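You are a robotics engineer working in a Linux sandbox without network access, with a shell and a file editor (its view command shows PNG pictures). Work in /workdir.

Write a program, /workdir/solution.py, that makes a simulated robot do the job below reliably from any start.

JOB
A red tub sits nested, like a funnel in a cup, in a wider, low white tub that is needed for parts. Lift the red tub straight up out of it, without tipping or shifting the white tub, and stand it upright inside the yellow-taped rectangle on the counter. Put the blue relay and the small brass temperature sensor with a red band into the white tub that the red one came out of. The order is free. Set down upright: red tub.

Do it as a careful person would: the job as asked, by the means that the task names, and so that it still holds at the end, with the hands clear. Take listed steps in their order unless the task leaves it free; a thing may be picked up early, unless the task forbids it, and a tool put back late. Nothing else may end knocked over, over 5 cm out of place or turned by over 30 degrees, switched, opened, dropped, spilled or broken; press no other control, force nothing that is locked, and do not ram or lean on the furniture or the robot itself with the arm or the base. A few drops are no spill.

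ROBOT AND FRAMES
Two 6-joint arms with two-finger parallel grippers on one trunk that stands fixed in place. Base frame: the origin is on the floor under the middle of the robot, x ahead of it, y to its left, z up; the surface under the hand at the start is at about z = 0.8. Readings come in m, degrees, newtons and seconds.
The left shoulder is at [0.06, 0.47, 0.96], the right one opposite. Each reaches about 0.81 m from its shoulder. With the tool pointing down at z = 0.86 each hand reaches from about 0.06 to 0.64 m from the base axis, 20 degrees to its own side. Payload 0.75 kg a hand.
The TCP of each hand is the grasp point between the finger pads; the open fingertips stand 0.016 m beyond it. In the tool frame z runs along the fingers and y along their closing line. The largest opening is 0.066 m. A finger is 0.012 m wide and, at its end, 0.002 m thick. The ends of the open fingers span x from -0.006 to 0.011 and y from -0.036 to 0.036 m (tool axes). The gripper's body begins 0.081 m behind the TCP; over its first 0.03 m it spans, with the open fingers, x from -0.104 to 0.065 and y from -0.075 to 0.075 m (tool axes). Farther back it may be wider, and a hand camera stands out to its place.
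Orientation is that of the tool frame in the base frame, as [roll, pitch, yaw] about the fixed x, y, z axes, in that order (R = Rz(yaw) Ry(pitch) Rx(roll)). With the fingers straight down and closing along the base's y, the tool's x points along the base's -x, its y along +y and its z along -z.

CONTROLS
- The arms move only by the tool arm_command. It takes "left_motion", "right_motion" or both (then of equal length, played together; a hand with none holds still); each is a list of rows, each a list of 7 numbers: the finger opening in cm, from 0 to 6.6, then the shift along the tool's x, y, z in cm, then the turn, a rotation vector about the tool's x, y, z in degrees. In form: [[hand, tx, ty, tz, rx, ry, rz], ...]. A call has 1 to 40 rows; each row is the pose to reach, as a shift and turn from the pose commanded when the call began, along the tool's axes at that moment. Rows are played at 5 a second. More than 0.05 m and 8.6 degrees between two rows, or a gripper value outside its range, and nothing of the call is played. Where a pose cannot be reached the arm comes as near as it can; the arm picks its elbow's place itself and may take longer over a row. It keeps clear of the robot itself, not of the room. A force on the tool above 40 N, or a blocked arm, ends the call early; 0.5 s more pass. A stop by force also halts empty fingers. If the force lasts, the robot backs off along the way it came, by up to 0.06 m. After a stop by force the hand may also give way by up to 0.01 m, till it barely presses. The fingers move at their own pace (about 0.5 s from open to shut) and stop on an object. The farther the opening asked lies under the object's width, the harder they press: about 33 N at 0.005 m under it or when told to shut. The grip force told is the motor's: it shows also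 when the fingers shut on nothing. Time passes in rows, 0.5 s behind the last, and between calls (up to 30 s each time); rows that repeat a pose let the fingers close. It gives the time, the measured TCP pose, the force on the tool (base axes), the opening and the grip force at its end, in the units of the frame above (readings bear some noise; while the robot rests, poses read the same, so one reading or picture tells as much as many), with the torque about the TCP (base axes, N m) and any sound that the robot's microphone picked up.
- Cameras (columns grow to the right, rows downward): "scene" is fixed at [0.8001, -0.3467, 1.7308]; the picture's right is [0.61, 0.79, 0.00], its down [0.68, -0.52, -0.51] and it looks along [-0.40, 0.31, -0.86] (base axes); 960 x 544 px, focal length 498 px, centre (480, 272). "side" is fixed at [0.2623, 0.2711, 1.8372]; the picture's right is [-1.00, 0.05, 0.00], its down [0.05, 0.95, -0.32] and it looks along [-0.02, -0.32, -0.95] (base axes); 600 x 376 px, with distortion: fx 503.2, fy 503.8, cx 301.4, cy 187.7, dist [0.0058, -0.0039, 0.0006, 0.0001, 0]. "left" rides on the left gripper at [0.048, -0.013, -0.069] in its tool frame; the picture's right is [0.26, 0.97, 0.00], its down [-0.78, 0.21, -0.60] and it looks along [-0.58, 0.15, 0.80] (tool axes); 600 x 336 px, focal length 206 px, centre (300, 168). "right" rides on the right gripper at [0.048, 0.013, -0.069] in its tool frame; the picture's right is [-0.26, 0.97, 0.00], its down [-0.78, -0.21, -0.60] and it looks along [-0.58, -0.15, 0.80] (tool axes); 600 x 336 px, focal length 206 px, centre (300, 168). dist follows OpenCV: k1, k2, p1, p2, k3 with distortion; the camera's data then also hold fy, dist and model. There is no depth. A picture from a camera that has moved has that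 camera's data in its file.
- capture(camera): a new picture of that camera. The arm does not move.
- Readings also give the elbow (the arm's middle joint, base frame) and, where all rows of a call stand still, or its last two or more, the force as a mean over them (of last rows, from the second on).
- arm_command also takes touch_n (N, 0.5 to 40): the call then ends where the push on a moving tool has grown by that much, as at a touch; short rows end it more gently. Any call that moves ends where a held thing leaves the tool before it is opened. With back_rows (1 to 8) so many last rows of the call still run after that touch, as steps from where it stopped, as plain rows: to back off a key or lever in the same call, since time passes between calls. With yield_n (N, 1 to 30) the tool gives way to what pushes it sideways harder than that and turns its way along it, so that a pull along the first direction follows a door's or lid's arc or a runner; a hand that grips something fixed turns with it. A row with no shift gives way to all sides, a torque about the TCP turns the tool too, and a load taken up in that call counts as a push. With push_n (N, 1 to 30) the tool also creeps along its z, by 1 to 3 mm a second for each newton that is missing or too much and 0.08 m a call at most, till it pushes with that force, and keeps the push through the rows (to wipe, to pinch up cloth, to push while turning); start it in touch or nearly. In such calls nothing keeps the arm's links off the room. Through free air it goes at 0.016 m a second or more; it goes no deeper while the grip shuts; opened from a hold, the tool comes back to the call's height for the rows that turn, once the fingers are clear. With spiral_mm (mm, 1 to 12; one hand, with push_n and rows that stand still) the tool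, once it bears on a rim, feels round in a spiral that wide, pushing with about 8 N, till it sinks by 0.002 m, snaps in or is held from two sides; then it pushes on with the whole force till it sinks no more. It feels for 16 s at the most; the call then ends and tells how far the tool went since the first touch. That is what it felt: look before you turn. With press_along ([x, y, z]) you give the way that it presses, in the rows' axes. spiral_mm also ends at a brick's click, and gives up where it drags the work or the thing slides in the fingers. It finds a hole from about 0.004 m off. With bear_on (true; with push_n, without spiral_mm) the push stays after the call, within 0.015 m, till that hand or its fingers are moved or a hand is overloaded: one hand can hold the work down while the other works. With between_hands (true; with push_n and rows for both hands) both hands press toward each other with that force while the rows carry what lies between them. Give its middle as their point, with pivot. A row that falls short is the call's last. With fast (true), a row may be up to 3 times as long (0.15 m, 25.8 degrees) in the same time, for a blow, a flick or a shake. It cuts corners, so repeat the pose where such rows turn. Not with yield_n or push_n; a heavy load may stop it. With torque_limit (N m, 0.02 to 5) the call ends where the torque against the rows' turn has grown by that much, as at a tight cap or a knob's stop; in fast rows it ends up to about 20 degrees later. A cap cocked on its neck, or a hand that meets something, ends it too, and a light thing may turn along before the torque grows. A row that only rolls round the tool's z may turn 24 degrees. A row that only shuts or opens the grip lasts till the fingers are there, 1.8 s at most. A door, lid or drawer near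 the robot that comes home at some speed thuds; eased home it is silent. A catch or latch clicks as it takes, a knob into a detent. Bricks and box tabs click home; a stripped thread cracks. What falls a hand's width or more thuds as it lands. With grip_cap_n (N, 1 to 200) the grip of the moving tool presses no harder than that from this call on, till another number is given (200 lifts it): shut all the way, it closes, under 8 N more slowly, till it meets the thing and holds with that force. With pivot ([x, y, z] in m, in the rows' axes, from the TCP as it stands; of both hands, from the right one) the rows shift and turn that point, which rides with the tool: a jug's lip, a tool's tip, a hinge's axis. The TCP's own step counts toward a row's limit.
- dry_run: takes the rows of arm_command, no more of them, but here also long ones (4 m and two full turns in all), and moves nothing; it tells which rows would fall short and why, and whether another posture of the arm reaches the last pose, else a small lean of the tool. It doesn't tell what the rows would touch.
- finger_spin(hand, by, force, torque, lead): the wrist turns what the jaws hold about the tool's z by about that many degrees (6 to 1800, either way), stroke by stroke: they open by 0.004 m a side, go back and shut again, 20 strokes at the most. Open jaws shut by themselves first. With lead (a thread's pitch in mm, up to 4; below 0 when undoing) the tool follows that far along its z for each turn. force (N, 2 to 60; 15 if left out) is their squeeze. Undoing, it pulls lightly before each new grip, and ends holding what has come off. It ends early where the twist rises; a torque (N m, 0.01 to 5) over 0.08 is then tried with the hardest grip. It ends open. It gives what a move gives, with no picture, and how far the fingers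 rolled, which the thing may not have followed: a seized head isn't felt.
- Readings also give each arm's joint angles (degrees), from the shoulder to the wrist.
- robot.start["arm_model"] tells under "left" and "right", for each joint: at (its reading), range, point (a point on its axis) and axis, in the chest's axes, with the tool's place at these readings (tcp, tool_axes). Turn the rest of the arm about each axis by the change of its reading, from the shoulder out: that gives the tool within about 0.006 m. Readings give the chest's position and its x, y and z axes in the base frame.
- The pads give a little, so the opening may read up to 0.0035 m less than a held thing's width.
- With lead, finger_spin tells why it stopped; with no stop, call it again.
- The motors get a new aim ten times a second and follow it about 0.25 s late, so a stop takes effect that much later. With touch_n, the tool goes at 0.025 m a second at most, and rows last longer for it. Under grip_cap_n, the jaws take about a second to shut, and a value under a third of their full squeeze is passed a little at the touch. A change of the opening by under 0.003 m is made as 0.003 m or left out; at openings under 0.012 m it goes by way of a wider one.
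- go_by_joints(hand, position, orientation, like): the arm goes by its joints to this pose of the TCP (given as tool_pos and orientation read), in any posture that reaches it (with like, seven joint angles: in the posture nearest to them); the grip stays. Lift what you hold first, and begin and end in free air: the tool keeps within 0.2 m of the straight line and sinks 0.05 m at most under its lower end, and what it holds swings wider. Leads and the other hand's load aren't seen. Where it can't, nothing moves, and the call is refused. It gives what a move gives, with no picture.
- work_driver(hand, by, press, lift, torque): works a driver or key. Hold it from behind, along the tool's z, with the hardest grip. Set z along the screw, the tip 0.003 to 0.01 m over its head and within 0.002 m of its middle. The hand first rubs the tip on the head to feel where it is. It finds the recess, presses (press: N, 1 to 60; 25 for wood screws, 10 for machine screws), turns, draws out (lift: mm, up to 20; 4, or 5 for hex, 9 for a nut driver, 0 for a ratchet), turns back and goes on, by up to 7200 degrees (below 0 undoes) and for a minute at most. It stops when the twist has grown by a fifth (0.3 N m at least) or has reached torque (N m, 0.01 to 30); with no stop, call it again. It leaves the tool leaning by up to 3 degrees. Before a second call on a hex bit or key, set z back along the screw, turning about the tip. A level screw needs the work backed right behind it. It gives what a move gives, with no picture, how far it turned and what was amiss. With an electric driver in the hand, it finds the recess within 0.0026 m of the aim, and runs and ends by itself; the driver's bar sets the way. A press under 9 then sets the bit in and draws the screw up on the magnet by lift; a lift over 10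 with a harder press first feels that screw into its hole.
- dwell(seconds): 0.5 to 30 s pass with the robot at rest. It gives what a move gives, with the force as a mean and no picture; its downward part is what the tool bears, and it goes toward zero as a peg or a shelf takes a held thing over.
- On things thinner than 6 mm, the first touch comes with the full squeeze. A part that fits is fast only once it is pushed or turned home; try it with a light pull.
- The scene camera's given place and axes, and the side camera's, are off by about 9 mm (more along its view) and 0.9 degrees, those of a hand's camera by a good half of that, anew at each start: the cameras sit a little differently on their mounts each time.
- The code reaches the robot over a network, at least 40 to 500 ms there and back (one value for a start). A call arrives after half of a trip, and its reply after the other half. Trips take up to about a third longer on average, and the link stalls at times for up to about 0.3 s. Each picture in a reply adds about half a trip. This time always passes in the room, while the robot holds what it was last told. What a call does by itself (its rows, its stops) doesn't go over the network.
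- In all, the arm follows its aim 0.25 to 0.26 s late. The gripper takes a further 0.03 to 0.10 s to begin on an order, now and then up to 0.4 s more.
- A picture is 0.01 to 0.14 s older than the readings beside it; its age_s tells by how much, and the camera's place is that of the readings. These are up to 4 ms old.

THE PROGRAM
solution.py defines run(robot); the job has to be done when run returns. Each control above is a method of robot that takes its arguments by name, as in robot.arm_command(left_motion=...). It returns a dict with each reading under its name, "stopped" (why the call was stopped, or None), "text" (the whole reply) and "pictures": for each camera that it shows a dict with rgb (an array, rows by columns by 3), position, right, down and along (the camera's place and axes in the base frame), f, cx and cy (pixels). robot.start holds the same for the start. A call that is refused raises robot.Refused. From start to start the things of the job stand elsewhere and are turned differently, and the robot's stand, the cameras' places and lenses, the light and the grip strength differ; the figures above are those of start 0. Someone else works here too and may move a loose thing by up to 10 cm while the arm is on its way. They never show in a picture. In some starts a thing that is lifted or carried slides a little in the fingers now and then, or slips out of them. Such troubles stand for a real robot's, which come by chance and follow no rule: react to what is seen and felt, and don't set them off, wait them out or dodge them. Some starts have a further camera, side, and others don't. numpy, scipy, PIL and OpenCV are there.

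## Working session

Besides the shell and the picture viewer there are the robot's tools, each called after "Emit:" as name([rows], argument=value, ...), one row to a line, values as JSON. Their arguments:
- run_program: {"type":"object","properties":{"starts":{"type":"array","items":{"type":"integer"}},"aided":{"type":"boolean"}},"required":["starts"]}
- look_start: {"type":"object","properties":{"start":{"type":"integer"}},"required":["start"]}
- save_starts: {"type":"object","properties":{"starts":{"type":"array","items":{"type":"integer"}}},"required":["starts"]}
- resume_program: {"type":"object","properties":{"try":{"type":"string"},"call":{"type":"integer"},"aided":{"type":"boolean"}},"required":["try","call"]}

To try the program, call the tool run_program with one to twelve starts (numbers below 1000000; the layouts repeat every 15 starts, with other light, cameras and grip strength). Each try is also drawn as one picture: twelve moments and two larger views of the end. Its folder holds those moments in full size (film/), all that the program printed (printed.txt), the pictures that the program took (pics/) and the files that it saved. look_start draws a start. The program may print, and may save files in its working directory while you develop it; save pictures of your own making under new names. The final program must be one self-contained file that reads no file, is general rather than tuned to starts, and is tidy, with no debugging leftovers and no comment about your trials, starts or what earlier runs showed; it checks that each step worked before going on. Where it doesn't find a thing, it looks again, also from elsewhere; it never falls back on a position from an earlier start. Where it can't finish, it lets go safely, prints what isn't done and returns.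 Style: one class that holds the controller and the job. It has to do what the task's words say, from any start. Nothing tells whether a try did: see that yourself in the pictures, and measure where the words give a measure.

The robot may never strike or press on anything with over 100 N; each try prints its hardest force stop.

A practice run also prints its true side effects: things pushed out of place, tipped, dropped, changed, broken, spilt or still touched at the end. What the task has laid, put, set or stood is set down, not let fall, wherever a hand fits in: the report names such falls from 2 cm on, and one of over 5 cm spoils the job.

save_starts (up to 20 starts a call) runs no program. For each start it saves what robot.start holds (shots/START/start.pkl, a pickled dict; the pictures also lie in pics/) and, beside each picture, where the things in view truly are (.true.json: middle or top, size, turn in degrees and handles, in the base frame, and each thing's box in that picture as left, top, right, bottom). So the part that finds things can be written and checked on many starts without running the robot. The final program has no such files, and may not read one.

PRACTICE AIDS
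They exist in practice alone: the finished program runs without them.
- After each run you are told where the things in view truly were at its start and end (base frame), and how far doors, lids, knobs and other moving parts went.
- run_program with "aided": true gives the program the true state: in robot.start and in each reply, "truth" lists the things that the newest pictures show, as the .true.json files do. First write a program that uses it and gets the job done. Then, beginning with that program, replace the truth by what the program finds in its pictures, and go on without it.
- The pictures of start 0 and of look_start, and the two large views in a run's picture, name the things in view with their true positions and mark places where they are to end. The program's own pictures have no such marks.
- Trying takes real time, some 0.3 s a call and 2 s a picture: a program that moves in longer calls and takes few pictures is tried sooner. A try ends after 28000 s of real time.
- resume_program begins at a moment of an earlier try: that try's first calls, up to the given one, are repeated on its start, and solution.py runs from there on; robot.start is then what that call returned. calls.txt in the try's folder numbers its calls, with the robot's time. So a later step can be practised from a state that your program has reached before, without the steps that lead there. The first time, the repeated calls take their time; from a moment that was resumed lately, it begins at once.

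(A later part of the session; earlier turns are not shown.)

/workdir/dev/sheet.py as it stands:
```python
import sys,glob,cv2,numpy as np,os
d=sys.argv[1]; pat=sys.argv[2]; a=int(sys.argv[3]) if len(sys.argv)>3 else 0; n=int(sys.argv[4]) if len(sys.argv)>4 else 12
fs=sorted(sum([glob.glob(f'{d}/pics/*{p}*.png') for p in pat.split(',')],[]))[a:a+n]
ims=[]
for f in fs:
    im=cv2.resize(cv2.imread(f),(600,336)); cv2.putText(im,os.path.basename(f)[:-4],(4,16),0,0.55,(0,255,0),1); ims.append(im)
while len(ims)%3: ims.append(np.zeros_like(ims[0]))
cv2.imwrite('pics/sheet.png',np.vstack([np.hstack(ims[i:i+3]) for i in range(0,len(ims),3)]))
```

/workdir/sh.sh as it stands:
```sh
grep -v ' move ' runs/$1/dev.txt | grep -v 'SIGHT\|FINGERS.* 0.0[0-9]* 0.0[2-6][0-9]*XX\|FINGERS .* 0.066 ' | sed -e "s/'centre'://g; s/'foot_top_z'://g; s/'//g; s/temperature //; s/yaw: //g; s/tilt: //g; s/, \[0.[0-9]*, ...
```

```bash
cd /workdir && sed -n '/GRASP red/,/LETGO/p' runs/008_start5/dev.txt | cut -c1-190; for s in 3 14; do sed -n '/GRASP red/,/SETDOWN/p' runs/008_start$s/dev.txt | head -9 | cut -c1-190; sh sh.sh 008_start$s | head -24; done; python dev/sheet.py runs/008_start5 right 7 6
```

```text
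[23 66s] GRASP red tub right [ 0.4105 -0.1324  0.887 ] [48. -0.  0.] 0.024 0.0
[24 68s]   move right [ 0.4105 -0.1324  0.887 ] len 28 miss [ 0.2 -0.8  0.4] [ 0.1 -0.1 -0.2] gap 0.0238 F [3.7, 3.0, 6.4] True
[25 70s] FINGERS right 0.0 0.0039
[26 72s]   move right [ 0.4105 -0.1324  0.907 ] len 20 miss [ -1.9  -1.5 -10.9] [-0.8  1.  -0.1] gap 0.0037 F [-0.9, -1.4, -12.2] True
[27 74s]   move right [ 0.4105 -0.1324  0.937 ] len 41 miss [-0.6 -0.6 -6.6] [-0.9  0.6  0.4] gap 0.0042 F [-1.4, -1.9, -11.9] True
[28 76s]   move right [ 0.4105 -0.1324  0.972 ] len 42 miss [ 0.8 -0.8 -6.1] [-0.4  0.4 -0.2] gap 0.0037 F [-1.3, -0.8, -12.5] True
[29 80s]   move right [ 0.5421 -0.3031  0.968 ] len 214 miss [-0.1  1.6 -3. ] [0.1 0.5 0.2] gap 0.0037 F [-32.3, -11.6, -11.8] True
[29 80s] SETDOWN right [ 0.5421 -0.3031  0.877 ] [23. -0.  0.]
[30 83s]   move right [ 0.5421 -0.3031  0.897 ] len 68 miss [ 1.7 -1.2  6.2] [ 0.5 -0.5 -0.5] gap 0.0037 F [15.3, 4.4, 14.9] True
[31 84s]   move right [ 0.5421 -0.3031  0.893 ] len 10 miss [ 2.8 -1.4 10.2] [ 0.4 -1.1 -0.2] gap 0.0037 F [10.4, 1.9, 18.2] True
[32 86s]   move right [ 0.5421 -0.3031  0.893 ] len 11 miss [ 2.4 -0.9 10.2] [ 0.5 -1.4 -0.2] gap 0.0037 F [4.9, -0.3, 17.2] True
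[33 87s]   move right [ 0.5421 -0.3031  0.893 ] len 11 miss [ 2.8 -0.3 10.1] [ 0.4 -1.2 -0. ] gap 0.0037 F [-21.4, -10.5, 9.8] True
[34 89s]   move right [ 0.5421 -0.3031  0.893 ] len 11 miss [ 2.5 -0.3 10.2] [ 0.3 -1.2  0.1] gap 0.0037 F [-6.8, -5.5, 15.5] True
[35 90s]   move right [ 0.5421 -0.3031  0.889 ] len 14 miss [ 2.9  0.  14. ] [ 0.4 -1.4  0. ] gap 0.0037 F [12.4, 2.5, 28.0] True
[36 90s] LETGO {'centre': [0.546, -0.259, 0.846], 'yaw': -113.0, 'tilt': 0, 'foot_top_z': [0.804, 0.889]} {'centre': [0.547, -0.263, 0.833], 'yaw': -114.0, 'tilt': 0, 'foot_top_z': [0.799, 0
[26 77s] GRASP red tub right [ 0.4858 -0.1169  0.8872] [-3.  8. -0.] 0.024 1.16
[27 79s]   move right [ 0.4858 -0.1169  0.8872] len 27 miss [-0.1  0.3 -1.4] [ 0.2 -0.1 -0.1] gap 0.0244 F [5.7, 4.8, 6.2] True
[28 81s] FINGERS right 0.0 0.0037
[29 83s]   move right [ 0.4858 -0.1169  0.9072] len 23 miss [-1.1 -0.7 -8.9] [-0.6  0.8 -0.1] gap 0.0033 F [-2.7, -2.6, -11.8] True
[30 85s]   move right [ 0.4858 -0.1169  0.9372] len 39 miss [ 0.6  0.2 -5.7] [-0.6  0.6 -0.1] gap 0.0033 F [3.0, 3.4, -9.0] True
[31 88s]   move right [ 0.4858 -0.1169  0.9722] len 41 miss [ 0.3 -0.3 -4.4] [-0.4  0.3 -0.1] gap 0.0033 F [-2.6, -2.9, -13.1] True
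[32 92s]   move right [ 0.5958 -0.3024  0.9682] len 215 miss [ 0.2  0.7 -7.3] [0.4 0.7 0.3] gap 0.0033 F [-32.9, -9.9, -10.8] True
[32 92s] SETDOWN right [ 0.5958 -0.3024  0.8772] [-25.   8.  -0.]
[17 55s] CAL right [-12.6 4.7 -9.7 48.1 16.7 81.4 -9.7 13.2 -0.3 -7.8 -0.2 11.4 -6.7 4.4 4.1 6.1] [83 82 160 146 126 92]
[26 77s] GRASP red tub right [ 0.4858 -0.1169 0.8872] [-3. 8. -0.] 0.024 1.16
[28 81s] FINGERS right 0.0 0.0037
[32 92s] SETDOWN right [ 0.5958 -0.3024 0.8772] [-25. 8. -0.]
[39 101s] LETGO { [0.621 -0.289 0.843] -106.0 0 [0.8 0.885]} { [0.499 -0.102 0.834] -90.0 0 [0.8 0.867]}
[41 103s] OPENED [{ [0.551 0.033 0.809] 136.0 0 [0.8 0.818]} { [0.695 -0.093 0.813] -70.0 0 [0.8 0.826]} { [0.499 -0.102 0.834] -90.0 0 [0.8 0.867]}]
[60 151s] CAL left [ 9.5 -2.8 -1.5 2.8 1.3 -31.6 -21. 14.1 1.5 -2.2 2.2 4.3 2.1 2. 8. 5. ] [81 60 121 105 119 65]
[67 168s] GRASP sensor left [0.535 0.0612 0.8243] [ 45. -0. -24.] 0.037000000000000005 3.71
[72 176s] FINGERS left 0.0 0.017
[76 187s] SETDOWN left [ 0.3895 -0.0112 0.8268] [ 45. -0. -24.]
[83 195s] LETGO { [0.404 -0.039 0.81] 135.0 6 [0.8 0.821]} { [0.499 -0.102 0.834] -90.0 0 [0.8 0.867]}
[85 198s] OPENED [{ [0.403 -0.038 0.809] 134.0 0 [0.8 0.818]} { [0.398 0.109 0.813] -96.0 0 [0.8 0.826]} { [0.499 -0.102 0.834] -90.0 0 [0.8 0.867]}]
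[99 234s] GRASP sensor right [ 0.3939 -0.0162 0.819 ] [45. -0. 0.] 0.037000000000000005 0.03
[102 240s] FINGERS right 0.0 0.0196
[104 245s] STOPPED stopped in row 8 (right hand): the held thing left the tool; the commanded pose is now the measured one
[106 247s] OPENED [{ [0.45 -0.076 0.809] -42.0 180 [0.8 0.818]} { [0.398 0.109 0.813] -96.0 0 [0.8 0.826]} { [0.499 -0.102 0.834] -90.0 0 [0.8 0.867]}]
[119 268s] GRASP sensor right [ 0.4407 -0.0545 0.8194] [47. 0. -4.] 0.037000000000000005 3.98
[123 279s] FINGERS right 0.0 0.0226
[127 287s] FAIL the white tub is no longer where it was
[129 292s] SETDOWN right [ 0.4413 -0.0541 0.8186] [47. 0. -4.]
[136 300s] LETGO { [0.449 -0.077 0.811] -42.0 154 [0.797 0.824]} { [0.49 -0.106 0.834] -107.0 1 [0.8 0.869]}
[138 302s] OPENED [{ [0.449 -0.075 0.809] -43.0 180 [0.8 0.818]} { [0.398 0.109 0.813] -96.0 0 [0.8 0.826]} { [0.49 -0.106 0.834] -107.0 0 [0.8 0.867]}]
[150 325s] GRASP sensor right [ 0.4397 -0.0539 0.8194] [46. -0. -4.] 0.037000000000000005 0.79
[152 333s] FINGERS right 0.0 0.0233
[24 76s] GRASP red tub right [ 0.4773 -0.1891  0.8871] [-24.   4.   0.] 0.024 0.66
[25 78s]   move right [ 0.4773 -0.1891  0.8871] len 28 miss [ 0.6 -0.7 -0. ] [ 0.  -0.   0.2] gap 0.0239 F [3.0, 2.2, 4.8] True
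[26 80s] FINGERS right 0.0 0.004
[27 82s]   move right [ 0.4773 -0.1891  0.9071] len 20 miss [-0.2 -0.9 -9.4] [-0.5  0.8 -0.1] gap 0.0037 F [-0.1, -0.7, -10.4] True
[28 85s]   move right [ 0.4773 -0.1891  0.9371] len 39 miss [-1.3 -0.1 -9.3] [-0.8  0.9  0.1] gap 0.0037 F [1.2, -0.6, -11.8] True
[29 88s]   move right [ 0.4773 -0.1891  0.9721] len 44 miss [-0.1  0.4 -5.3] [-0.5  0.3 -0. ] gap 0.0037 F [0.1, -1.0, -10.6] True
[30 91s]   move right [ 0.5899 -0.3416  0.9681] len 190 miss [-0.5  1.6 -2.8] [0.4 0.4 0.1] gap 0.0037 F [-28.4, -6.6, -9.8] True
[30 91s] SETDOWN right [ 0.5899 -0.3416  0.8771] [-44.   4.  -0.]
[17 56s] CAL right [ 40.7 8.5 -16.5 -84.3 28.7 40.5 -4.9 -10.8 -0.9 -2.8 -0. -12.9 -0.7 7.1 -0.7 6.4] [84 84 132 116 121 87]
[24 76s] GRASP red tub right [ 0.4773 -0.1891 0.8871] [-24. 4. 0.] 0.024 0.66
[26 80s] FINGERS right 0.0 0.004
[30 91s] SETDOWN right [ 0.5899 -0.3416 0.8771] [-44. 4. -0.]
[40 106s] LETGO { [0.623 -0.31 0.843] -114.0 0 [0.8 0.885]} { [0.5 -0.15 0.834] -90.0 0 [0.8 0.867]}
[42 108s] OPENED [{ [0.539 0.026 0.809] -51.0 0 [0.8 0.818]} { [0.695 -0.143 0.813] -70.0 0 [0.8 0.826]} { [0.5 -0.15 0.834] -90.0 0 [0.8 0.867]}]
[61 158s] CAL left [-18. 0.5 0.2 54.1 -0.6 -50.5 -12.7 -9.1 -0.6 -1.2 -7.3 7.7 -5.8 1.8 6.9 8.2] [75 56 98 69 119]
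[72 182s] GRASP sensor left [0.5209 0.0218 0.824 ] [ 39. 4. -20.] 0.037000000000000005 2.88
[74 186s] FINGERS left 0.0 0.017
[78 197s] SETDOWN left [ 0.3958 -0.0262 0.8249] [ 39. 4. -20.]
[88 211s] LETGO { [0.412 -0.023 0.81] -53.0 11 [0.799 0.821]} { [0.5 -0.15 0.834] -90.0 0 [0.8 0.867]}
[90 213s] OPENED [{ [0.412 -0.023 0.809] -53.0 0 [0.8 0.818]} { [0.42 -0.094 0.813] -87.0 0 [0.8 0.826]} { [0.5 -0.15 0.834] -90.0 0 [0.8 0.867]}]
[108 261s] GRASP sensor right [ 0.4789 -0.0279 0.8193] [38. 12. 0.] 0.037000000000000005 0.6
[113 270s] FINGERS right 0.0 0.0195
[121 285s] SETDOWN right [ 0.4981 -0.1654 0.8321] [ 37. 4. -12.]
[128 295s] LETGO { [0.511 -0.162 0.823] -56.0 14 [0.809 0.838]} { [0.5 -0.15 0.834] -90.0 0 [0.8 0.867]}
[130 297s] OPENED [{ [0.51 -0.166 0.813] -57.0 0 [0.804 0.822]} { [0.42 -0.094 0.813] -87.0 0 [0.8 0.826]} { [0.501 -0.152 0.834] -90.0 0 [0.8 0.867]}]
[144 328s] GRASP blue relay right [ 0.4044 -0.1014 0.8311] [ 5. 4. -0.] 0.044 0.34
[148 335s] FINGERS right 0.0 0.0267
[154 349s] SETDOWN right [ 0.4819 -0.1532 0.8378] [ 6. -4. 8.]
[162 361s] LETGO { [0.494 -0.146 0.821] -86.0 11 [0.804 0.838]} { [0.501 -0.152 0.834] -90.0 0 [0.8 0.867]}
[164 363s] OPENED [{ [0.509 -0.166 0.813] -56.0 0 [0.804 0.822]} { [0.492 -0.146 0.817] -82.0 0 [0.804 0.83]} { [0.5 -0.152 0.834] -89.0 0 [0.8 0.867]}]
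```

View /workdir/pics/sheet.png

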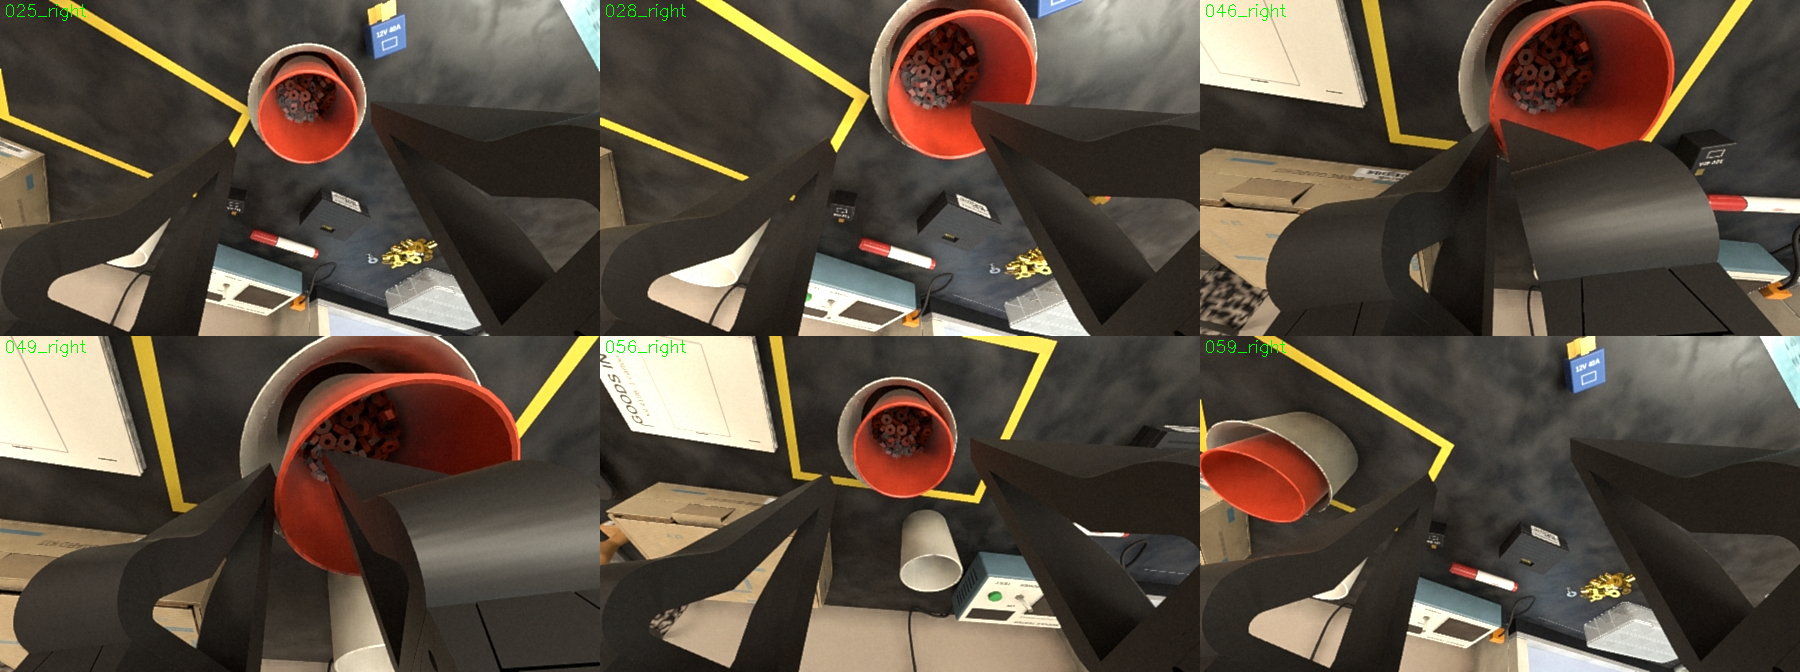

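```bash
cd /workdir && cat src/a_head.py
```

```text
"""Lift the red tub out of the white one, stand it in the taped rectangle, and put the
blue relay and the temperature sensor into the white tub.

Lengths are in metres and angles in radians unless a name or a comment says otherwise.
"""
from itertools import chain, product
from types import SimpleNamespace

import cv2
import numpy as np
from scipy.ndimage import map_coordinates
from scipy.optimize import least_squares, minimize
from scipy.spatial.transform import Rotation

HANDS = ("left", "right")
UP = np.array([0.0, 0.0, 1.0])
DEG = np.pi / 180

# The arm: waist, shoulder and elbow, then a spherical wrist.
UPPER_ARM = np.array([0.0596, 0.0, 0.3])
FOREARM = 0.3
WRIST_TO_TCP = 0.1998
JOINT_LOW = np.radians([-100, -60, 41, -110, 14, -168])
JOINT_HIGH = np.radians([100, 66, 165, 110, 120, 168])
# How far friction leaves each joint from its aim while it turns forward and backward.
LAG_FORWARD = np.radians([-0.15, -0.8, -0.5, -0.1, -0.27, -0.15])
LAG_BACKWARD = np.radians([0.2, 1.2, 0.6, 0.1, 0.27, 0.15])

# The fingers, in the tool frame, with y counted outward from half the opening.
WIDE_OPEN = 0.066
TIP = np.array([0.0023, 0.0, 0.016])
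FINGER_EDGES = np.array([[[7.1, 1.7, 16.0], [14.5, 18.0, -20.7]],
                         [[-23.3, 5.8, -40.7], [-2.6, 0.0, 16.0]],
                         [[-2.6, 0.0, 16.0], [7.1, 0.0, 16.0]]]) / 1000
FINGER = np.array([[[-2.6, 0, 16], [7.1, 0, 16], [7.1, 1.7, 16], [-2.6, 1.7, 16]],
                   [[-27.4, 7, -52], [20.8, 7, -52], [20.8, 32, -52], [-27.4, 32, -52]]]) / 1000
GRIPPER = np.array([[-104, -75, -81], [65, -75, -81], [65, 75, -81], [-104, 75, -81]]) / 1000

# The things of the job.
COUNTER = 0.8
TRAVEL_HEIGHT = COUNTER + 0.16
WORK_MIDDLE, WORK_RADIUS = np.array([0.42, 0.0, COUNTER]), 0.45
TAPE_HALF = np.array([0.125, 0.09])
TAPE_WIDTH = 0.01
RED_TUB, WHITE_TUB, RELAY, SENSOR = "red tub", "white tub", "blue relay", "temperature sensor"
# Tints: red over green, green over blue, and whiteness.
RED, BRASS, BLUE, WHITE = (0.33, 0.03, 0), (0.08, 0.17, 0), (-0.09, -0.18, 0), (0, 0, 0.9)
TUBS = {RED_TUB: SimpleNamespace(tint=RED, radius=0.037, foot=0.032, height=0.085),
        WHITE_TUB: SimpleNamespace(tint=WHITE, radius=0.0487, foot=0.04, height=0.067)}
WALL, FLOOR = 0.002, 0.004
# A part lies along its y axis. Its pieces: tint, number of sides, and (y, distance of the sides) in mm.
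PARTS = {SENSOR: SimpleNamespace(width=0.021, height=0.018, grip_depth=0.006, roll=14, pieces=[
             (RED, 10, [(4.5, 7.8), (13, 7.8), (16, 5)]), (BRASS, 6, [(16, 1.9), (26, 1.9)]),
             (BRASS, 6, [(-4.5, 9.5), (4.5, 9.5)]), (BRASS, 10, [(-19.5, 3), (-17.5, 4.5), (-12, 6.2), (-4.5, 6.2)])]),
         RELAY: SimpleNamespace(width=0.028, height=0.026, grip_depth=-0.002, roll=10, pieces=[
             (BLUE, 4, [(-13, 13.5), (13, 13.5)]), (BRASS, 8, [(13, 9), (23.5, 9)])])}
GOALS = {RED_TUB: "upright inside the taped rectangle", SENSOR: "in the white tub", RELAY: "in the white tub"}

# The handling.
CARRY_HEIGHT = COUNTER + 0.125
APPROACH = 0.035
PINCH_DEPTH = 0.018
TUB_LIFT = 0.085
RELEASE_ROOM = 0.0045
ATTEMPTS = 8


class TubJob:
    """The controller of both arms and the job that it does."""

    def __init__(self, robot):
        self.robot = robot
        self.reading = robot.start
        self.arms = {}
        for hand in HANDS:
            shoulder = np.add(robot.start["chest position"], robot.start["arm_model"][hand]["point"][1])
            self.arms[hand] = SimpleNamespace(
                shoulder=shoulder, opening=WIDE_OPEN, aim=None, aim_known=True, calibrated=False, load=None,
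                lag_forward=LAG_FORWARD.copy(), lag_backward=LAG_BACKWARD.copy(),
                # Joint offsets (6), shift of the base (3), camera mount (6), edge blur (1).
                errors=np.zeros(16), finger_edges=[], tape_edges=[])
            self.arms[hand].aim = self.read_joints(hand)
        self.fixed = {name: np.zeros(7) for name in robot.start["pictures"] if name not in HANDS}
        self.pieces = {name: self.build_pieces(part) for name, part in PARTS.items()}
        self.tape = None
        self.places = {}
        self.overviews = []
        self.nested = True

    # ------------------------------------------------------------------ geometry

    @staticmethod
    def turn(vector):
        """The rotation matrix of a rotation vector."""
        return cv2.Rodrigues(np.array(vector, float))[0]

    @staticmethod
    def heading(angle):
        return np.array([np.cos(angle), np.sin(angle), 0.0])

    @classmethod
    def pointing(cls, yaw, lean=(0.0, 0.0)):
        """Tool axes with the fingers down and the camera facing yaw, the tips leaning along lean."""
        return cls.turn([lean[1], -lean[0], 0]) @ cls.turn(UP * yaw) @ np.diag([-1.0, 1.0, -1.0])

    @classmethod
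    def placed(cls, points, place):
        """Points of a thing in the base frame, for its place (x, y, z of its foot, yaw)."""
        return points @ cls.turn(UP * place[3]).T + place[:3]

    @staticmethod
    def ring(radius, height, count=48):
        angles = np.arange(count) * 2 * np.pi / count
        return np.c_[radius * np.cos(angles), radius * np.sin(angles), np.full(count, height)]

    # ---------------------------------------------------------------- kinematics

    def forward(self, hand, q):
        axes = self.turn([0, 0, q[0]]) @ self.turn([0, q[1], 0])
        point = self.arms[hand].shoulder + axes @ UPPER_ARM
        axes = axes @ self.turn([0, q[2], 0])
        point = point + axes[:, 2] * FOREARM
        axes = axes @ self.turn([0, 0, q[3]]) @ self.turn([0, q[4], 0]) @ self.turn([0, 0, q[5]])
        return point + axes[:, 2] * WRIST_TO_TCP, axes

    def inverse(self, hand, point, axes):
        wrist = point - axes[:, 2] * WRIST_TO_TCP - self.arms[hand].shoulder
        upper, crank = np.linalg.norm(UPPER_ARM), np.arctan2(UPPER_ARM[0], UPPER_ARM[2])
        bend = np.arccos(np.clip((wrist @ wrist - upper**2 - FOREARM**2) / (2 * upper * FOREARM), -1, 1))
        waist = np.arctan2(wrist[1], wrist[0])
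        shoulder = (np.arctan2(np.hypot(*wrist[:2]), wrist[2]) - crank
                    - np.arctan2(FOREARM * np.sin(bend), upper + FOREARM * np.cos(bend)))
        rest = (self.turn([0, 0, waist]) @ self.turn([0, shoulder + bend + crank, 0])).T @ axes
        return np.array([waist, shoulder, bend + crank, np.arctan2(rest[1, 2], rest[0, 2]),
                         np.arccos(np.clip(rest[2, 2], -1, 1)), np.arctan2(rest[2, 1], -rest[2, 0])])

    def read_joints(self, hand):
        axes = Rotation.from_euler("xyz", self.reading[hand + "_orientation"], degrees=True).as_matrix()
        return self.inverse(hand, np.array(self.reading[hand + "_tool_pos"]), axes)

    def true_pose(self, hand, q=None, errors=None):
        """Where the tool truly is at these joint readings, by the arm's calibration."""
        q = self.read_joints(hand) if q is None else q
        errors = self.arms[hand].errors if errors is None else errors
        point, axes = self.forward(hand, q + errors[:6])
        return point + errors[6:9], axes

    def joints_for(self, hand, point, axes):
        errors = self.arms[hand].errors
        return self.inverse(hand, point - errors[6:9], axes) - errors[:6]

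    def reaches(self, hand, point, axes, margin=0.0):
        q = self.joints_for(hand, point, axes)
        return bool(np.all(q >= JOINT_LOW + margin) and np.all(q <= JOINT_HIGH - margin))

    def bearing(self, hand, point):
        """The direction from a hand's shoulder to a point."""
        way = point[:2] - self.arms[hand].shoulder[:2]
        return np.arctan2(way[1], way[0])

    def within_reach(self, hand, point, axes):
        """These tool axes, leant outward by as little as it takes to reach the point."""
        outward = np.cross(self.heading(self.bearing(hand, point)), UP)
        for lean in np.arange(0, 62, 2) * DEG:
            leant = self.turn(outward * lean) @ axes
            if self.reaches(hand, point, leant):
                return leant
        raise RuntimeError(f"the {hand} hand does not reach {np.round(point, 3)}")

    # -------------------------------------------------------------------- motion

    def call(self, control, **arguments):
        reply = getattr(self.robot, control)(**arguments)
        if "time" in reply:
            self.reading = reply
        return reply

    @staticmethod
    def require(condition, complaint):
        if not condition:
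            raise RuntimeError(complaint)

    def gap(self, hand):
        return self.reading[hand + "_finger_gap"]

    def check_hold(self, hand):
        load = self.arms[hand].load
        if load and self.gap(hand) < 0.3 * load.gap:
            self.arms[hand].load = None
            point, axes = self.true_pose(hand)
            self.places[load.name] = np.r_[(point + axes @ load.foot)[:2], COUNTER, 0]
            raise RuntimeError(f"the {load.name} slipped out of the {hand} hand")

    def play(self, hand, path, learn=True):
        """Follow a path of joint angles, aiming each joint past its goal by what friction takes."""
        arm = self.arms[hand]
        start = reached = self.read_joints(hand)
        lag, way = start - arm.aim, np.zeros(6)
        for first in range(0, len(path), 40):
            origin, axes = self.forward(hand, arm.aim)
            rows = []
            for q in path[first:first + 40]:
                moves = abs(q - reached) > 0.06 * DEG
                way = np.where(moves, np.sign(q - reached), way)
                lag = np.where(moves, np.where(way > 0, arm.lag_forward, arm.lag_backward), lag)
                reached = np.where(moves, q, reached)
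                point, goal = self.forward(hand, q - lag)
                rows.append(np.r_[arm.opening * 100, (point - origin) @ axes * 100,
                                  Rotation.from_matrix(axes.T @ goal).as_rotvec(degrees=True)].tolist())
            reply = self.call("arm_command", **{hand + "_motion": rows})
            arm.aim = q - lag
            if reply["stopped"] or np.max(abs(self.read_joints(hand) - q)) > 3 * DEG:
                arm.aim, arm.aim_known = self.read_joints(hand), False
                return False
        if learn:
            miss = np.clip(self.read_joints(hand) - q, -0.5 * DEG, 0.5 * DEG)
            arm.lag_forward += 0.6 * miss * (way > 0)
            arm.lag_backward += 0.6 * miss * (way < 0)
        return True

    def move(self, hand, point, axes, speed=0.1, straight=True, learn=True):
        """Ease the tool to a pose, in a straight line or else by its joints. False if it was stopped."""
        start, goal = self.read_joints(hand), self.joints_for(hand, point, axes)
        origin, origin_axes = self.true_pose(hand)
        swing = Rotation.from_matrix(axes @ origin_axes.T).as_rotvec()
        count = 2 + int(max(np.linalg.norm(point - origin) / (0.2 * speed), np.max(abs(goal - start)) / (3.2 * DEG),
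                            np.linalg.norm(swing) / (3.2 * DEG)))
        shares = np.r_[0.5 - 0.5 * np.cos(np.pi * np.arange(1, count + 1) / count), 1]
        if straight:
            path = [self.joints_for(hand, origin + (point - origin) * share, self.turn(swing * share) @ origin_axes)
                    for share in shares]
        else:
            path = [start + (goal - start) * share for share in shares]
        return self.play(hand, path, learn)

    def go(self, hand, point, axes, speed=0.06, straight=True):
        """Move, and make sure that the hand got there with its load."""
        arrived = self.move(hand, point, axes, speed, straight)
        self.check_hold(hand)
        self.require(arrived, f"the {hand} arm was stopped on its way")

    def settle(self, hand, point, axes, speed=0.04):
        """Go to a pose and take up what friction has left of the way."""
        for _ in range(4):
            self.go(hand, point, axes, speed)
            if np.linalg.norm(self.true_pose(hand)[0] - point) < 0.0015:
                break

    def rise(self, hand, height, speed=0.06):
        point, axes = self.true_pose(hand)
        if point[2] < height - 0.008:
            point[2] = height
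            self.go(hand, point, self.within_reach(hand, point, axes), speed)

    def travel(self, hand, point, axes, height=TRAVEL_HEIGHT):
        """Go up to a height, across, and down to a pose."""
        arm = self.arms[hand]
        self.rise(hand, height)
        if not arm.aim_known:
            arm.aim = self.read_joints(hand)
            reply = self.call("go_by_joints", hand=hand, position=self.reading[hand + "_tool_pos"],
                              orientation=self.reading[hand + "_orientation"])
            arm.aim_known = not reply["stopped"]
        above = np.r_[point[:2], max(point[2], height)]
        self.go(hand, above, self.within_reach(hand, above, axes), 0.08 if arm.load else 0.13, straight=False)
        if point[2] < height:
            self.go(hand, point, axes)

    def set_fingers(self, hand, opening):
        self.arms[hand].opening = opening
        self.call("arm_command", **{hand + "_motion": [[opening * 100, 0, 0, 0, 0, 0, 0]] * 4})

    def park(self, hand):
        point = self.arms[hand].shoulder + [0.26, 0.0, 0.1]
        if np.linalg.norm(self.true_pose(hand)[0] - point) > 0.04:
            self.travel(hand, point, self.pointing(0.0))

    def use(self, hand):
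        """Make room for one hand and have it ready."""
        self.park(HANDS[1 - HANDS.index(hand)])
        if not self.arms[hand].calibrated:
            self.calibrate(hand)

    # ------------------------------------------------------------------- cameras

    def look(self, name):
        """A new picture with its camera; a hand camera's place is kept in the tool frame too."""
        picture = self.call("capture", camera=name)["pictures"][name]
        axes = Rotation.from_matrix(np.array([picture[key] for key in ("right", "down", "along")]).T).as_matrix()
        view = SimpleNamespace(name=name, rgb=np.asarray(picture["rgb"], np.float32),
                               focal=np.array([picture["f"], picture.get("fy", picture["f"])]),
                               centre=np.array([picture["cx"], picture["cy"]]) - 0.5,
                               given=(np.array(picture["position"], float), axes))
        if name in HANDS:
            view.joints, view.gap, view.load = self.read_joints(name), self.gap(name), self.arms[name].load
            point, tool = self.forward(name, view.joints)
            view.given = ((view.given[0] - point) @ tool, tool.T @ axes)
        view.pose = self.camera_pose(view)
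        return view

    def mount(self, view, errors):
        return view.given[0] + errors[:3], self.turn(errors[3:6]) @ view.given[1]

    def camera_pose(self, view, errors=None):
        if view.name not in HANDS:
            return self.mount(view, self.fixed[view.name] if errors is None else errors)
        errors = self.arms[view.name].errors if errors is None else errors
        point, tool = self.true_pose(view.name, view.joints, errors)
        place, axes = self.mount(view, errors[9:15])
        return point + tool @ place, tool @ axes

    @staticmethod
    def project(view, points, pose=None):
        place, axes = view.pose if pose is None else pose
        local = (points - place) @ axes
        return local[..., :2] / np.maximum(local[..., 2:], 0.004) * view.focal + view.centre

    @staticmethod
    def on_level(view, pixels, height):
        """Where the rays through these pixels come down to a height."""
        place, axes = view.pose
        rays = (pixels - view.centre) / view.focal @ axes.T[:2] + axes[:, 2]
        return place + rays * (height - place[2]) / np.minimum(rays[..., 2:], -0.01)

    @staticmethod
    def sample(image, pixels):
        return map_coordinates(image, [pixels[..., 1], pixels[..., 0]], order=1, mode="nearest")

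    @classmethod
    def find_edges(cls, image, pixels, normals, reach, contrast):
        """The steepest fall of the image along each normal, and whether there is a clear one."""
        steps = np.arange(-reach - 1, reach + 1.01, 0.25)
        profile = cls.sample(image, pixels[:, None] + steps[:, None] * normals[:, None])
        fall, steps = profile[:, :-8] - profile[:, 8:], steps[4:-4]
        best, peak = steps[fall.argmax(1)], fall.max(1)
        weight = np.maximum(fall - 0.6 * peak[:, None], 0) * (abs(steps - best[:, None]) < 2.1) + 1e-9
        shift = (weight * steps).sum(1) / weight.sum(1)
        inside = np.all((pixels > 3) & (pixels < np.array(image.shape[::-1]) - 4), axis=1)
        return pixels + shift[:, None] * normals, inside & (peak > contrast) & (abs(best) < reach)

    def normals(self, view, points, tangents, pose=None):
        along = self.project(view, points + 1e-4 * tangents, pose) - self.project(view, points, pose)
        return along[:, ::-1] * [-1, 1] / (np.linalg.norm(along, axis=1, keepdims=True) + 1e-12)

    def unhidden(self, view):
        """1 where the picture is not covered by the hand's own fingers or by what they hold."""
        covered = np.zeros(view.rgb.shape[:2], np.uint8)
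        if view.name in HANDS:
            pose = self.mount(view, self.arms[view.name].errors[9:15])
            finger = np.vstack([*FINGER, FINGER[1] + [0.002, 0, -0.015]]) + [0, view.gap / 2, 0]
            for body in [finger, finger * [1, -1, 1]] + ([view.load.corners] if view.load else []):
                cv2.fillConvexPoly(covered, cv2.convexHull(np.int32(np.round(self.project(view, body, pose)))), 1)
        return 1 - np.float32(cv2.dilate(covered, np.ones((7, 7), np.uint8)))

    @staticmethod
    def coloured(view, hue, spread, saturation, value):
        """Pixels within spread of a hue (degrees), at least so saturated and so bright."""
        hsv = cv2.cvtColor(view.rgb / 255, cv2.COLOR_RGB2HSV)
        off = abs((hsv[..., 0] - hue + 180) % 360 - 180)
        return np.uint8((off < spread) & (hsv[..., 1] > saturation) & (hsv[..., 2] > value))

    @staticmethod
    def blobs(mask, smallest):
        """The pixels (column, row) of each connected patch of a mask."""
        count, labels, stats, _ = cv2.connectedComponentsWithStats(mask)
        return [np.argwhere(labels == label)[:, ::-1].astype(float)
                for label in range(1, count) if stats[label, cv2.CC_STAT_AREA] >= smallest]

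    # --------------------------------------------------------------- calibration

    def tape_pixels(self, view):
        return self.coloured(view, 50, 16, 0.45, 0.35)

    def tape_distance(self, points, tape):
        """Signed distance of points on the counter from the middle line of the tape."""
        local = (points - tape[:3]) @ self.turn(UP * tape[3])
        return np.max(abs(local[..., :2]) - (TAPE_HALF - TAPE_WIDTH / 2), axis=-1)

    def find_tape(self, view):
        """The place of the taped rectangle, or None."""
        best, best_count = None, 0
        patches = [self.on_level(view, blob, COUNTER) for blob in self.blobs(self.tape_pixels(view), 30)]
        patches = [patch for patch in patches if 0.1 < np.ptp(patch, axis=0).max() < 0.36]
        for index, patch in enumerate(patches):
            for other in patches[index:]:
                points = patch if other is patch else np.vstack([patch, other])
                middle, size, angle = cv2.minAreaRect(np.float32(points[:, :2]))
                tape = np.r_[middle, COUNTER, (angle + 90 * (size[0] < size[1])) * DEG]
                near = abs(self.tape_distance(points, tape)) < 0.015
                fits = np.all(abs(np.sort(size)[::-1] / (2 * TAPE_HALF) - 1) < 0.15) and near.mean() > 0.75
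                if fits and near.sum() > best_count:
                    best, best_count = tape, near.sum()
        return best

    def tape_outline(self):
        """Points and tangents along the outer and inner edge of the tape."""
        points, tangents = [], []
        for half, sense in ((TAPE_HALF, 1), (TAPE_HALF - TAPE_WIDTH, -1)):
            corners = self.placed(np.array([[1, 1, 0], [-1, 1, 0], [-1, -1, 0], [1, -1, 0]]) * [*half, 0], self.tape)
            for first, second in zip(corners, np.roll(corners, -1, axis=0)):
                points.append(first + (second - first) * np.linspace(0.08, 0.92, 20)[:, None])
                tangents.append(np.tile(sense * (second - first) / np.linalg.norm(second - first), (20, 1)))
        return np.vstack(points), np.vstack(tangents)

    def measure_tape(self, view):
        """The tape's edges in a picture as (view, points, pixels, normals), or None if too little shows."""
        pixels = np.argwhere(self.tape_pixels(view))[:, ::-1].astype(float)
        pixels = pixels[abs(self.tape_distance(self.on_level(view, pixels, COUNTER), self.tape)) < 0.07]
        if len(pixels) < 100:
            return None
        pixels = pixels[::1 + len(pixels) // 600]
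        trial = SimpleNamespace(**vars(view))

        def shifted(change):
            return view.pose[0] + change[:3], self.turn(change[3:]) @ view.pose[1]

        def off_tape(change):
            trial.pose = shifted(change)
            distance = self.tape_distance(self.on_level(trial, pixels, COUNTER), self.tape)
            return np.r_[np.arctan(distance / scale), change[:3] / 0.01, change[3:] / 0.1]

        change = np.zeros(6)
        for scale in (0.04, 0.015, 0.008):
            change = least_squares(off_tape, change, x_scale=0.01, max_nfev=25).x
        pose = shifted(change)
        points, tangents = self.tape_outline()
        expected, normals = self.project(view, points, pose), self.normals(view, points, tangents, pose)
        found, clear = self.find_edges(view.rgb @ np.float32([0.5, 0.5, -1]), expected, normals, 3, 25)
        clear &= self.sample(self.unhidden(view), found) > 0.99
        return (view, points[clear], found[clear], normals[clear]) if clear.sum() > 60 else None

    def edge_misfit(self, edges, pose, blur):
        """Softly limited distances in pixels between measured edges and their model."""
        view, points, pixels, normals = edges
        miss = ((self.project(view, points, pose) - pixels) * normals).sum(1) + 100 * blur
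        return miss / (1 + 4 * miss**2) ** 0.25

    def calibrate_fixed(self, view):
        """Line a fixed camera up with the tape."""
        edges = self.measure_tape(view)
        if edges is not None:
            spread = np.r_[[0.008] * 3, [0.7 * DEG] * 3, 0.01]
            self.fixed[view.name] = least_squares(
                lambda errors: np.r_[self.edge_misfit(edges, self.camera_pose(view, errors), errors[6]),
                                     0.5 * errors / spread], np.zeros(7), x_scale=0.01).x
            view.pose = self.camera_pose(view)

    @staticmethod
    def finger_outline(gap):
        """Points and tangents along the edges by which the hand camera sees the fingers."""
        points, tangents = [], []
        for side in (-1, 1):
            for (first, second), shares in zip(FINGER_EDGES, (np.linspace(0.03, 0.8, 14), np.linspace(0, 0.97, 24),
                                                              np.linspace(0.2, 0.75, 4))):
                points.append((first + (second - first) * shares[:, None] + [0, gap / 2, 0]) * [1, side, 1])
                tangents.append(np.tile(side * (second - first) * [1, side, 1], (len(shares), 1)))
        return np.vstack(points), np.vstack(tangents)

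    def measure_fingers(self, hand, views):
        """Find how the camera sits on its mount from the dark fingers' outline. False if it is unclear."""
        arm = self.arms[hand]
        shifts = np.mgrid[-14:15, -14:15, -14:15].reshape(3, -1).T / 1000
        score = np.zeros(len(shifts))
        for view in views:
            points, tangents = self.finger_outline(view.gap)
            normals = self.normals(view, points, tangents, view.given)
            light = cv2.GaussianBlur(16 * np.sqrt(view.rgb.max(2) + 4), (0, 0), 1.5)
            pixels = self.project(view, points - shifts[:, None], view.given)
            step = self.sample(light, pixels - 3 * normals) - self.sample(light, pixels + 3 * normals)
            score += np.clip(step, -20, 60).mean(1)
        arm.errors[9:15] = np.r_[shifts[score.argmax()], 0, 0, 0]
        for reach in (7, 4, 3):
            arm.finger_edges, shares = [], []
            for view in views:
                pose = self.mount(view, arm.errors[9:15])
                points, tangents = self.finger_outline(view.gap)
                normals = self.normals(view, points, tangents, pose)
                found, clear = self.find_edges(view.rgb.mean(2), self.project(view, points, pose), normals, reach, 10)
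                arm.finger_edges.append((view, points[clear], found[clear], normals[clear]))
                shares.append(clear.mean())
            self.fit_arm(hand)
        return np.mean(shares) > 0.6

    def fit_arm(self, hand):
        """Fit the arm's errors to all edges of the fingers and the tape that its camera has measured."""
        arm = self.arms[hand]
        spread = np.r_[np.radians([1.5, 0.5, 0.5, 3, 3, 3]), 0.015, 0.015, 0.004, [0.005] * 3, [0.4 * DEG] * 3, 0.01]

        def misfit(errors):
            fingers = [self.edge_misfit(edges, self.mount(edges[0], errors[9:15]), 0) for edges in arm.finger_edges]
            tape = [self.edge_misfit(edges, self.camera_pose(edges[0], errors), errors[15]) for edges in arm.tape_edges]
            return np.concatenate(fingers + tape + [0.5 * errors / spread])

        arm.errors = least_squares(misfit, arm.errors, x_scale=0.01, max_nfev=40).x

    def calibrate(self, hand):
        """Find the true pose of a hand and its camera from its own fingers and from the tape."""
        arm = self.arms[hand]
        inward = -np.sign(arm.shoulder[1])
        for bearing in (20 * DEG * inward, -10 * DEG * inward, 40 * DEG * inward):
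            outward = self.heading(bearing)
            arm.opening = 0.03
            self.move(hand, arm.shoulder + 0.45 * outward + 0.17 * UP, self.pointing(bearing, 60 * DEG * outward),
                      0.13, straight=False)
            narrow = self.look(hand)
            self.set_fingers(hand, WIDE_OPEN)
            if self.measure_fingers(hand, [narrow, self.look(hand)]):
                break
        else:
            raise RuntimeError(f"the {hand} camera does not show its fingers")
        bearing = self.bearing(hand, self.tape)
        distance = np.linalg.norm(self.tape[:2] - arm.shoulder[:2])
        for swing, yaw, height in ((0, 0, 0.28), (15, -40, 0.2), (-15, 40, 0.22), (25, -75, 0.17)):
            swing, yaw = np.radians([swing, yaw]) * inward * (1 if distance < 0.7 else 0.4)
            outward = self.heading(bearing + swing)
            point = np.r_[arm.shoulder[:2], COUNTER + height] + min(distance - 0.1, 0.55) * outward
            self.move(hand, point, self.within_reach(hand, point, self.pointing(bearing + yaw)), 0.13, straight=False)
            edges = self.measure_tape(self.look(hand))
            if edges is not None:
                arm.tape_edges.append(edges)
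                self.fit_arm(hand)
        if len(arm.tape_edges) < 2:
            raise RuntimeError(f"the {hand} camera does not find the taped rectangle")
        arm.calibrated = True
```

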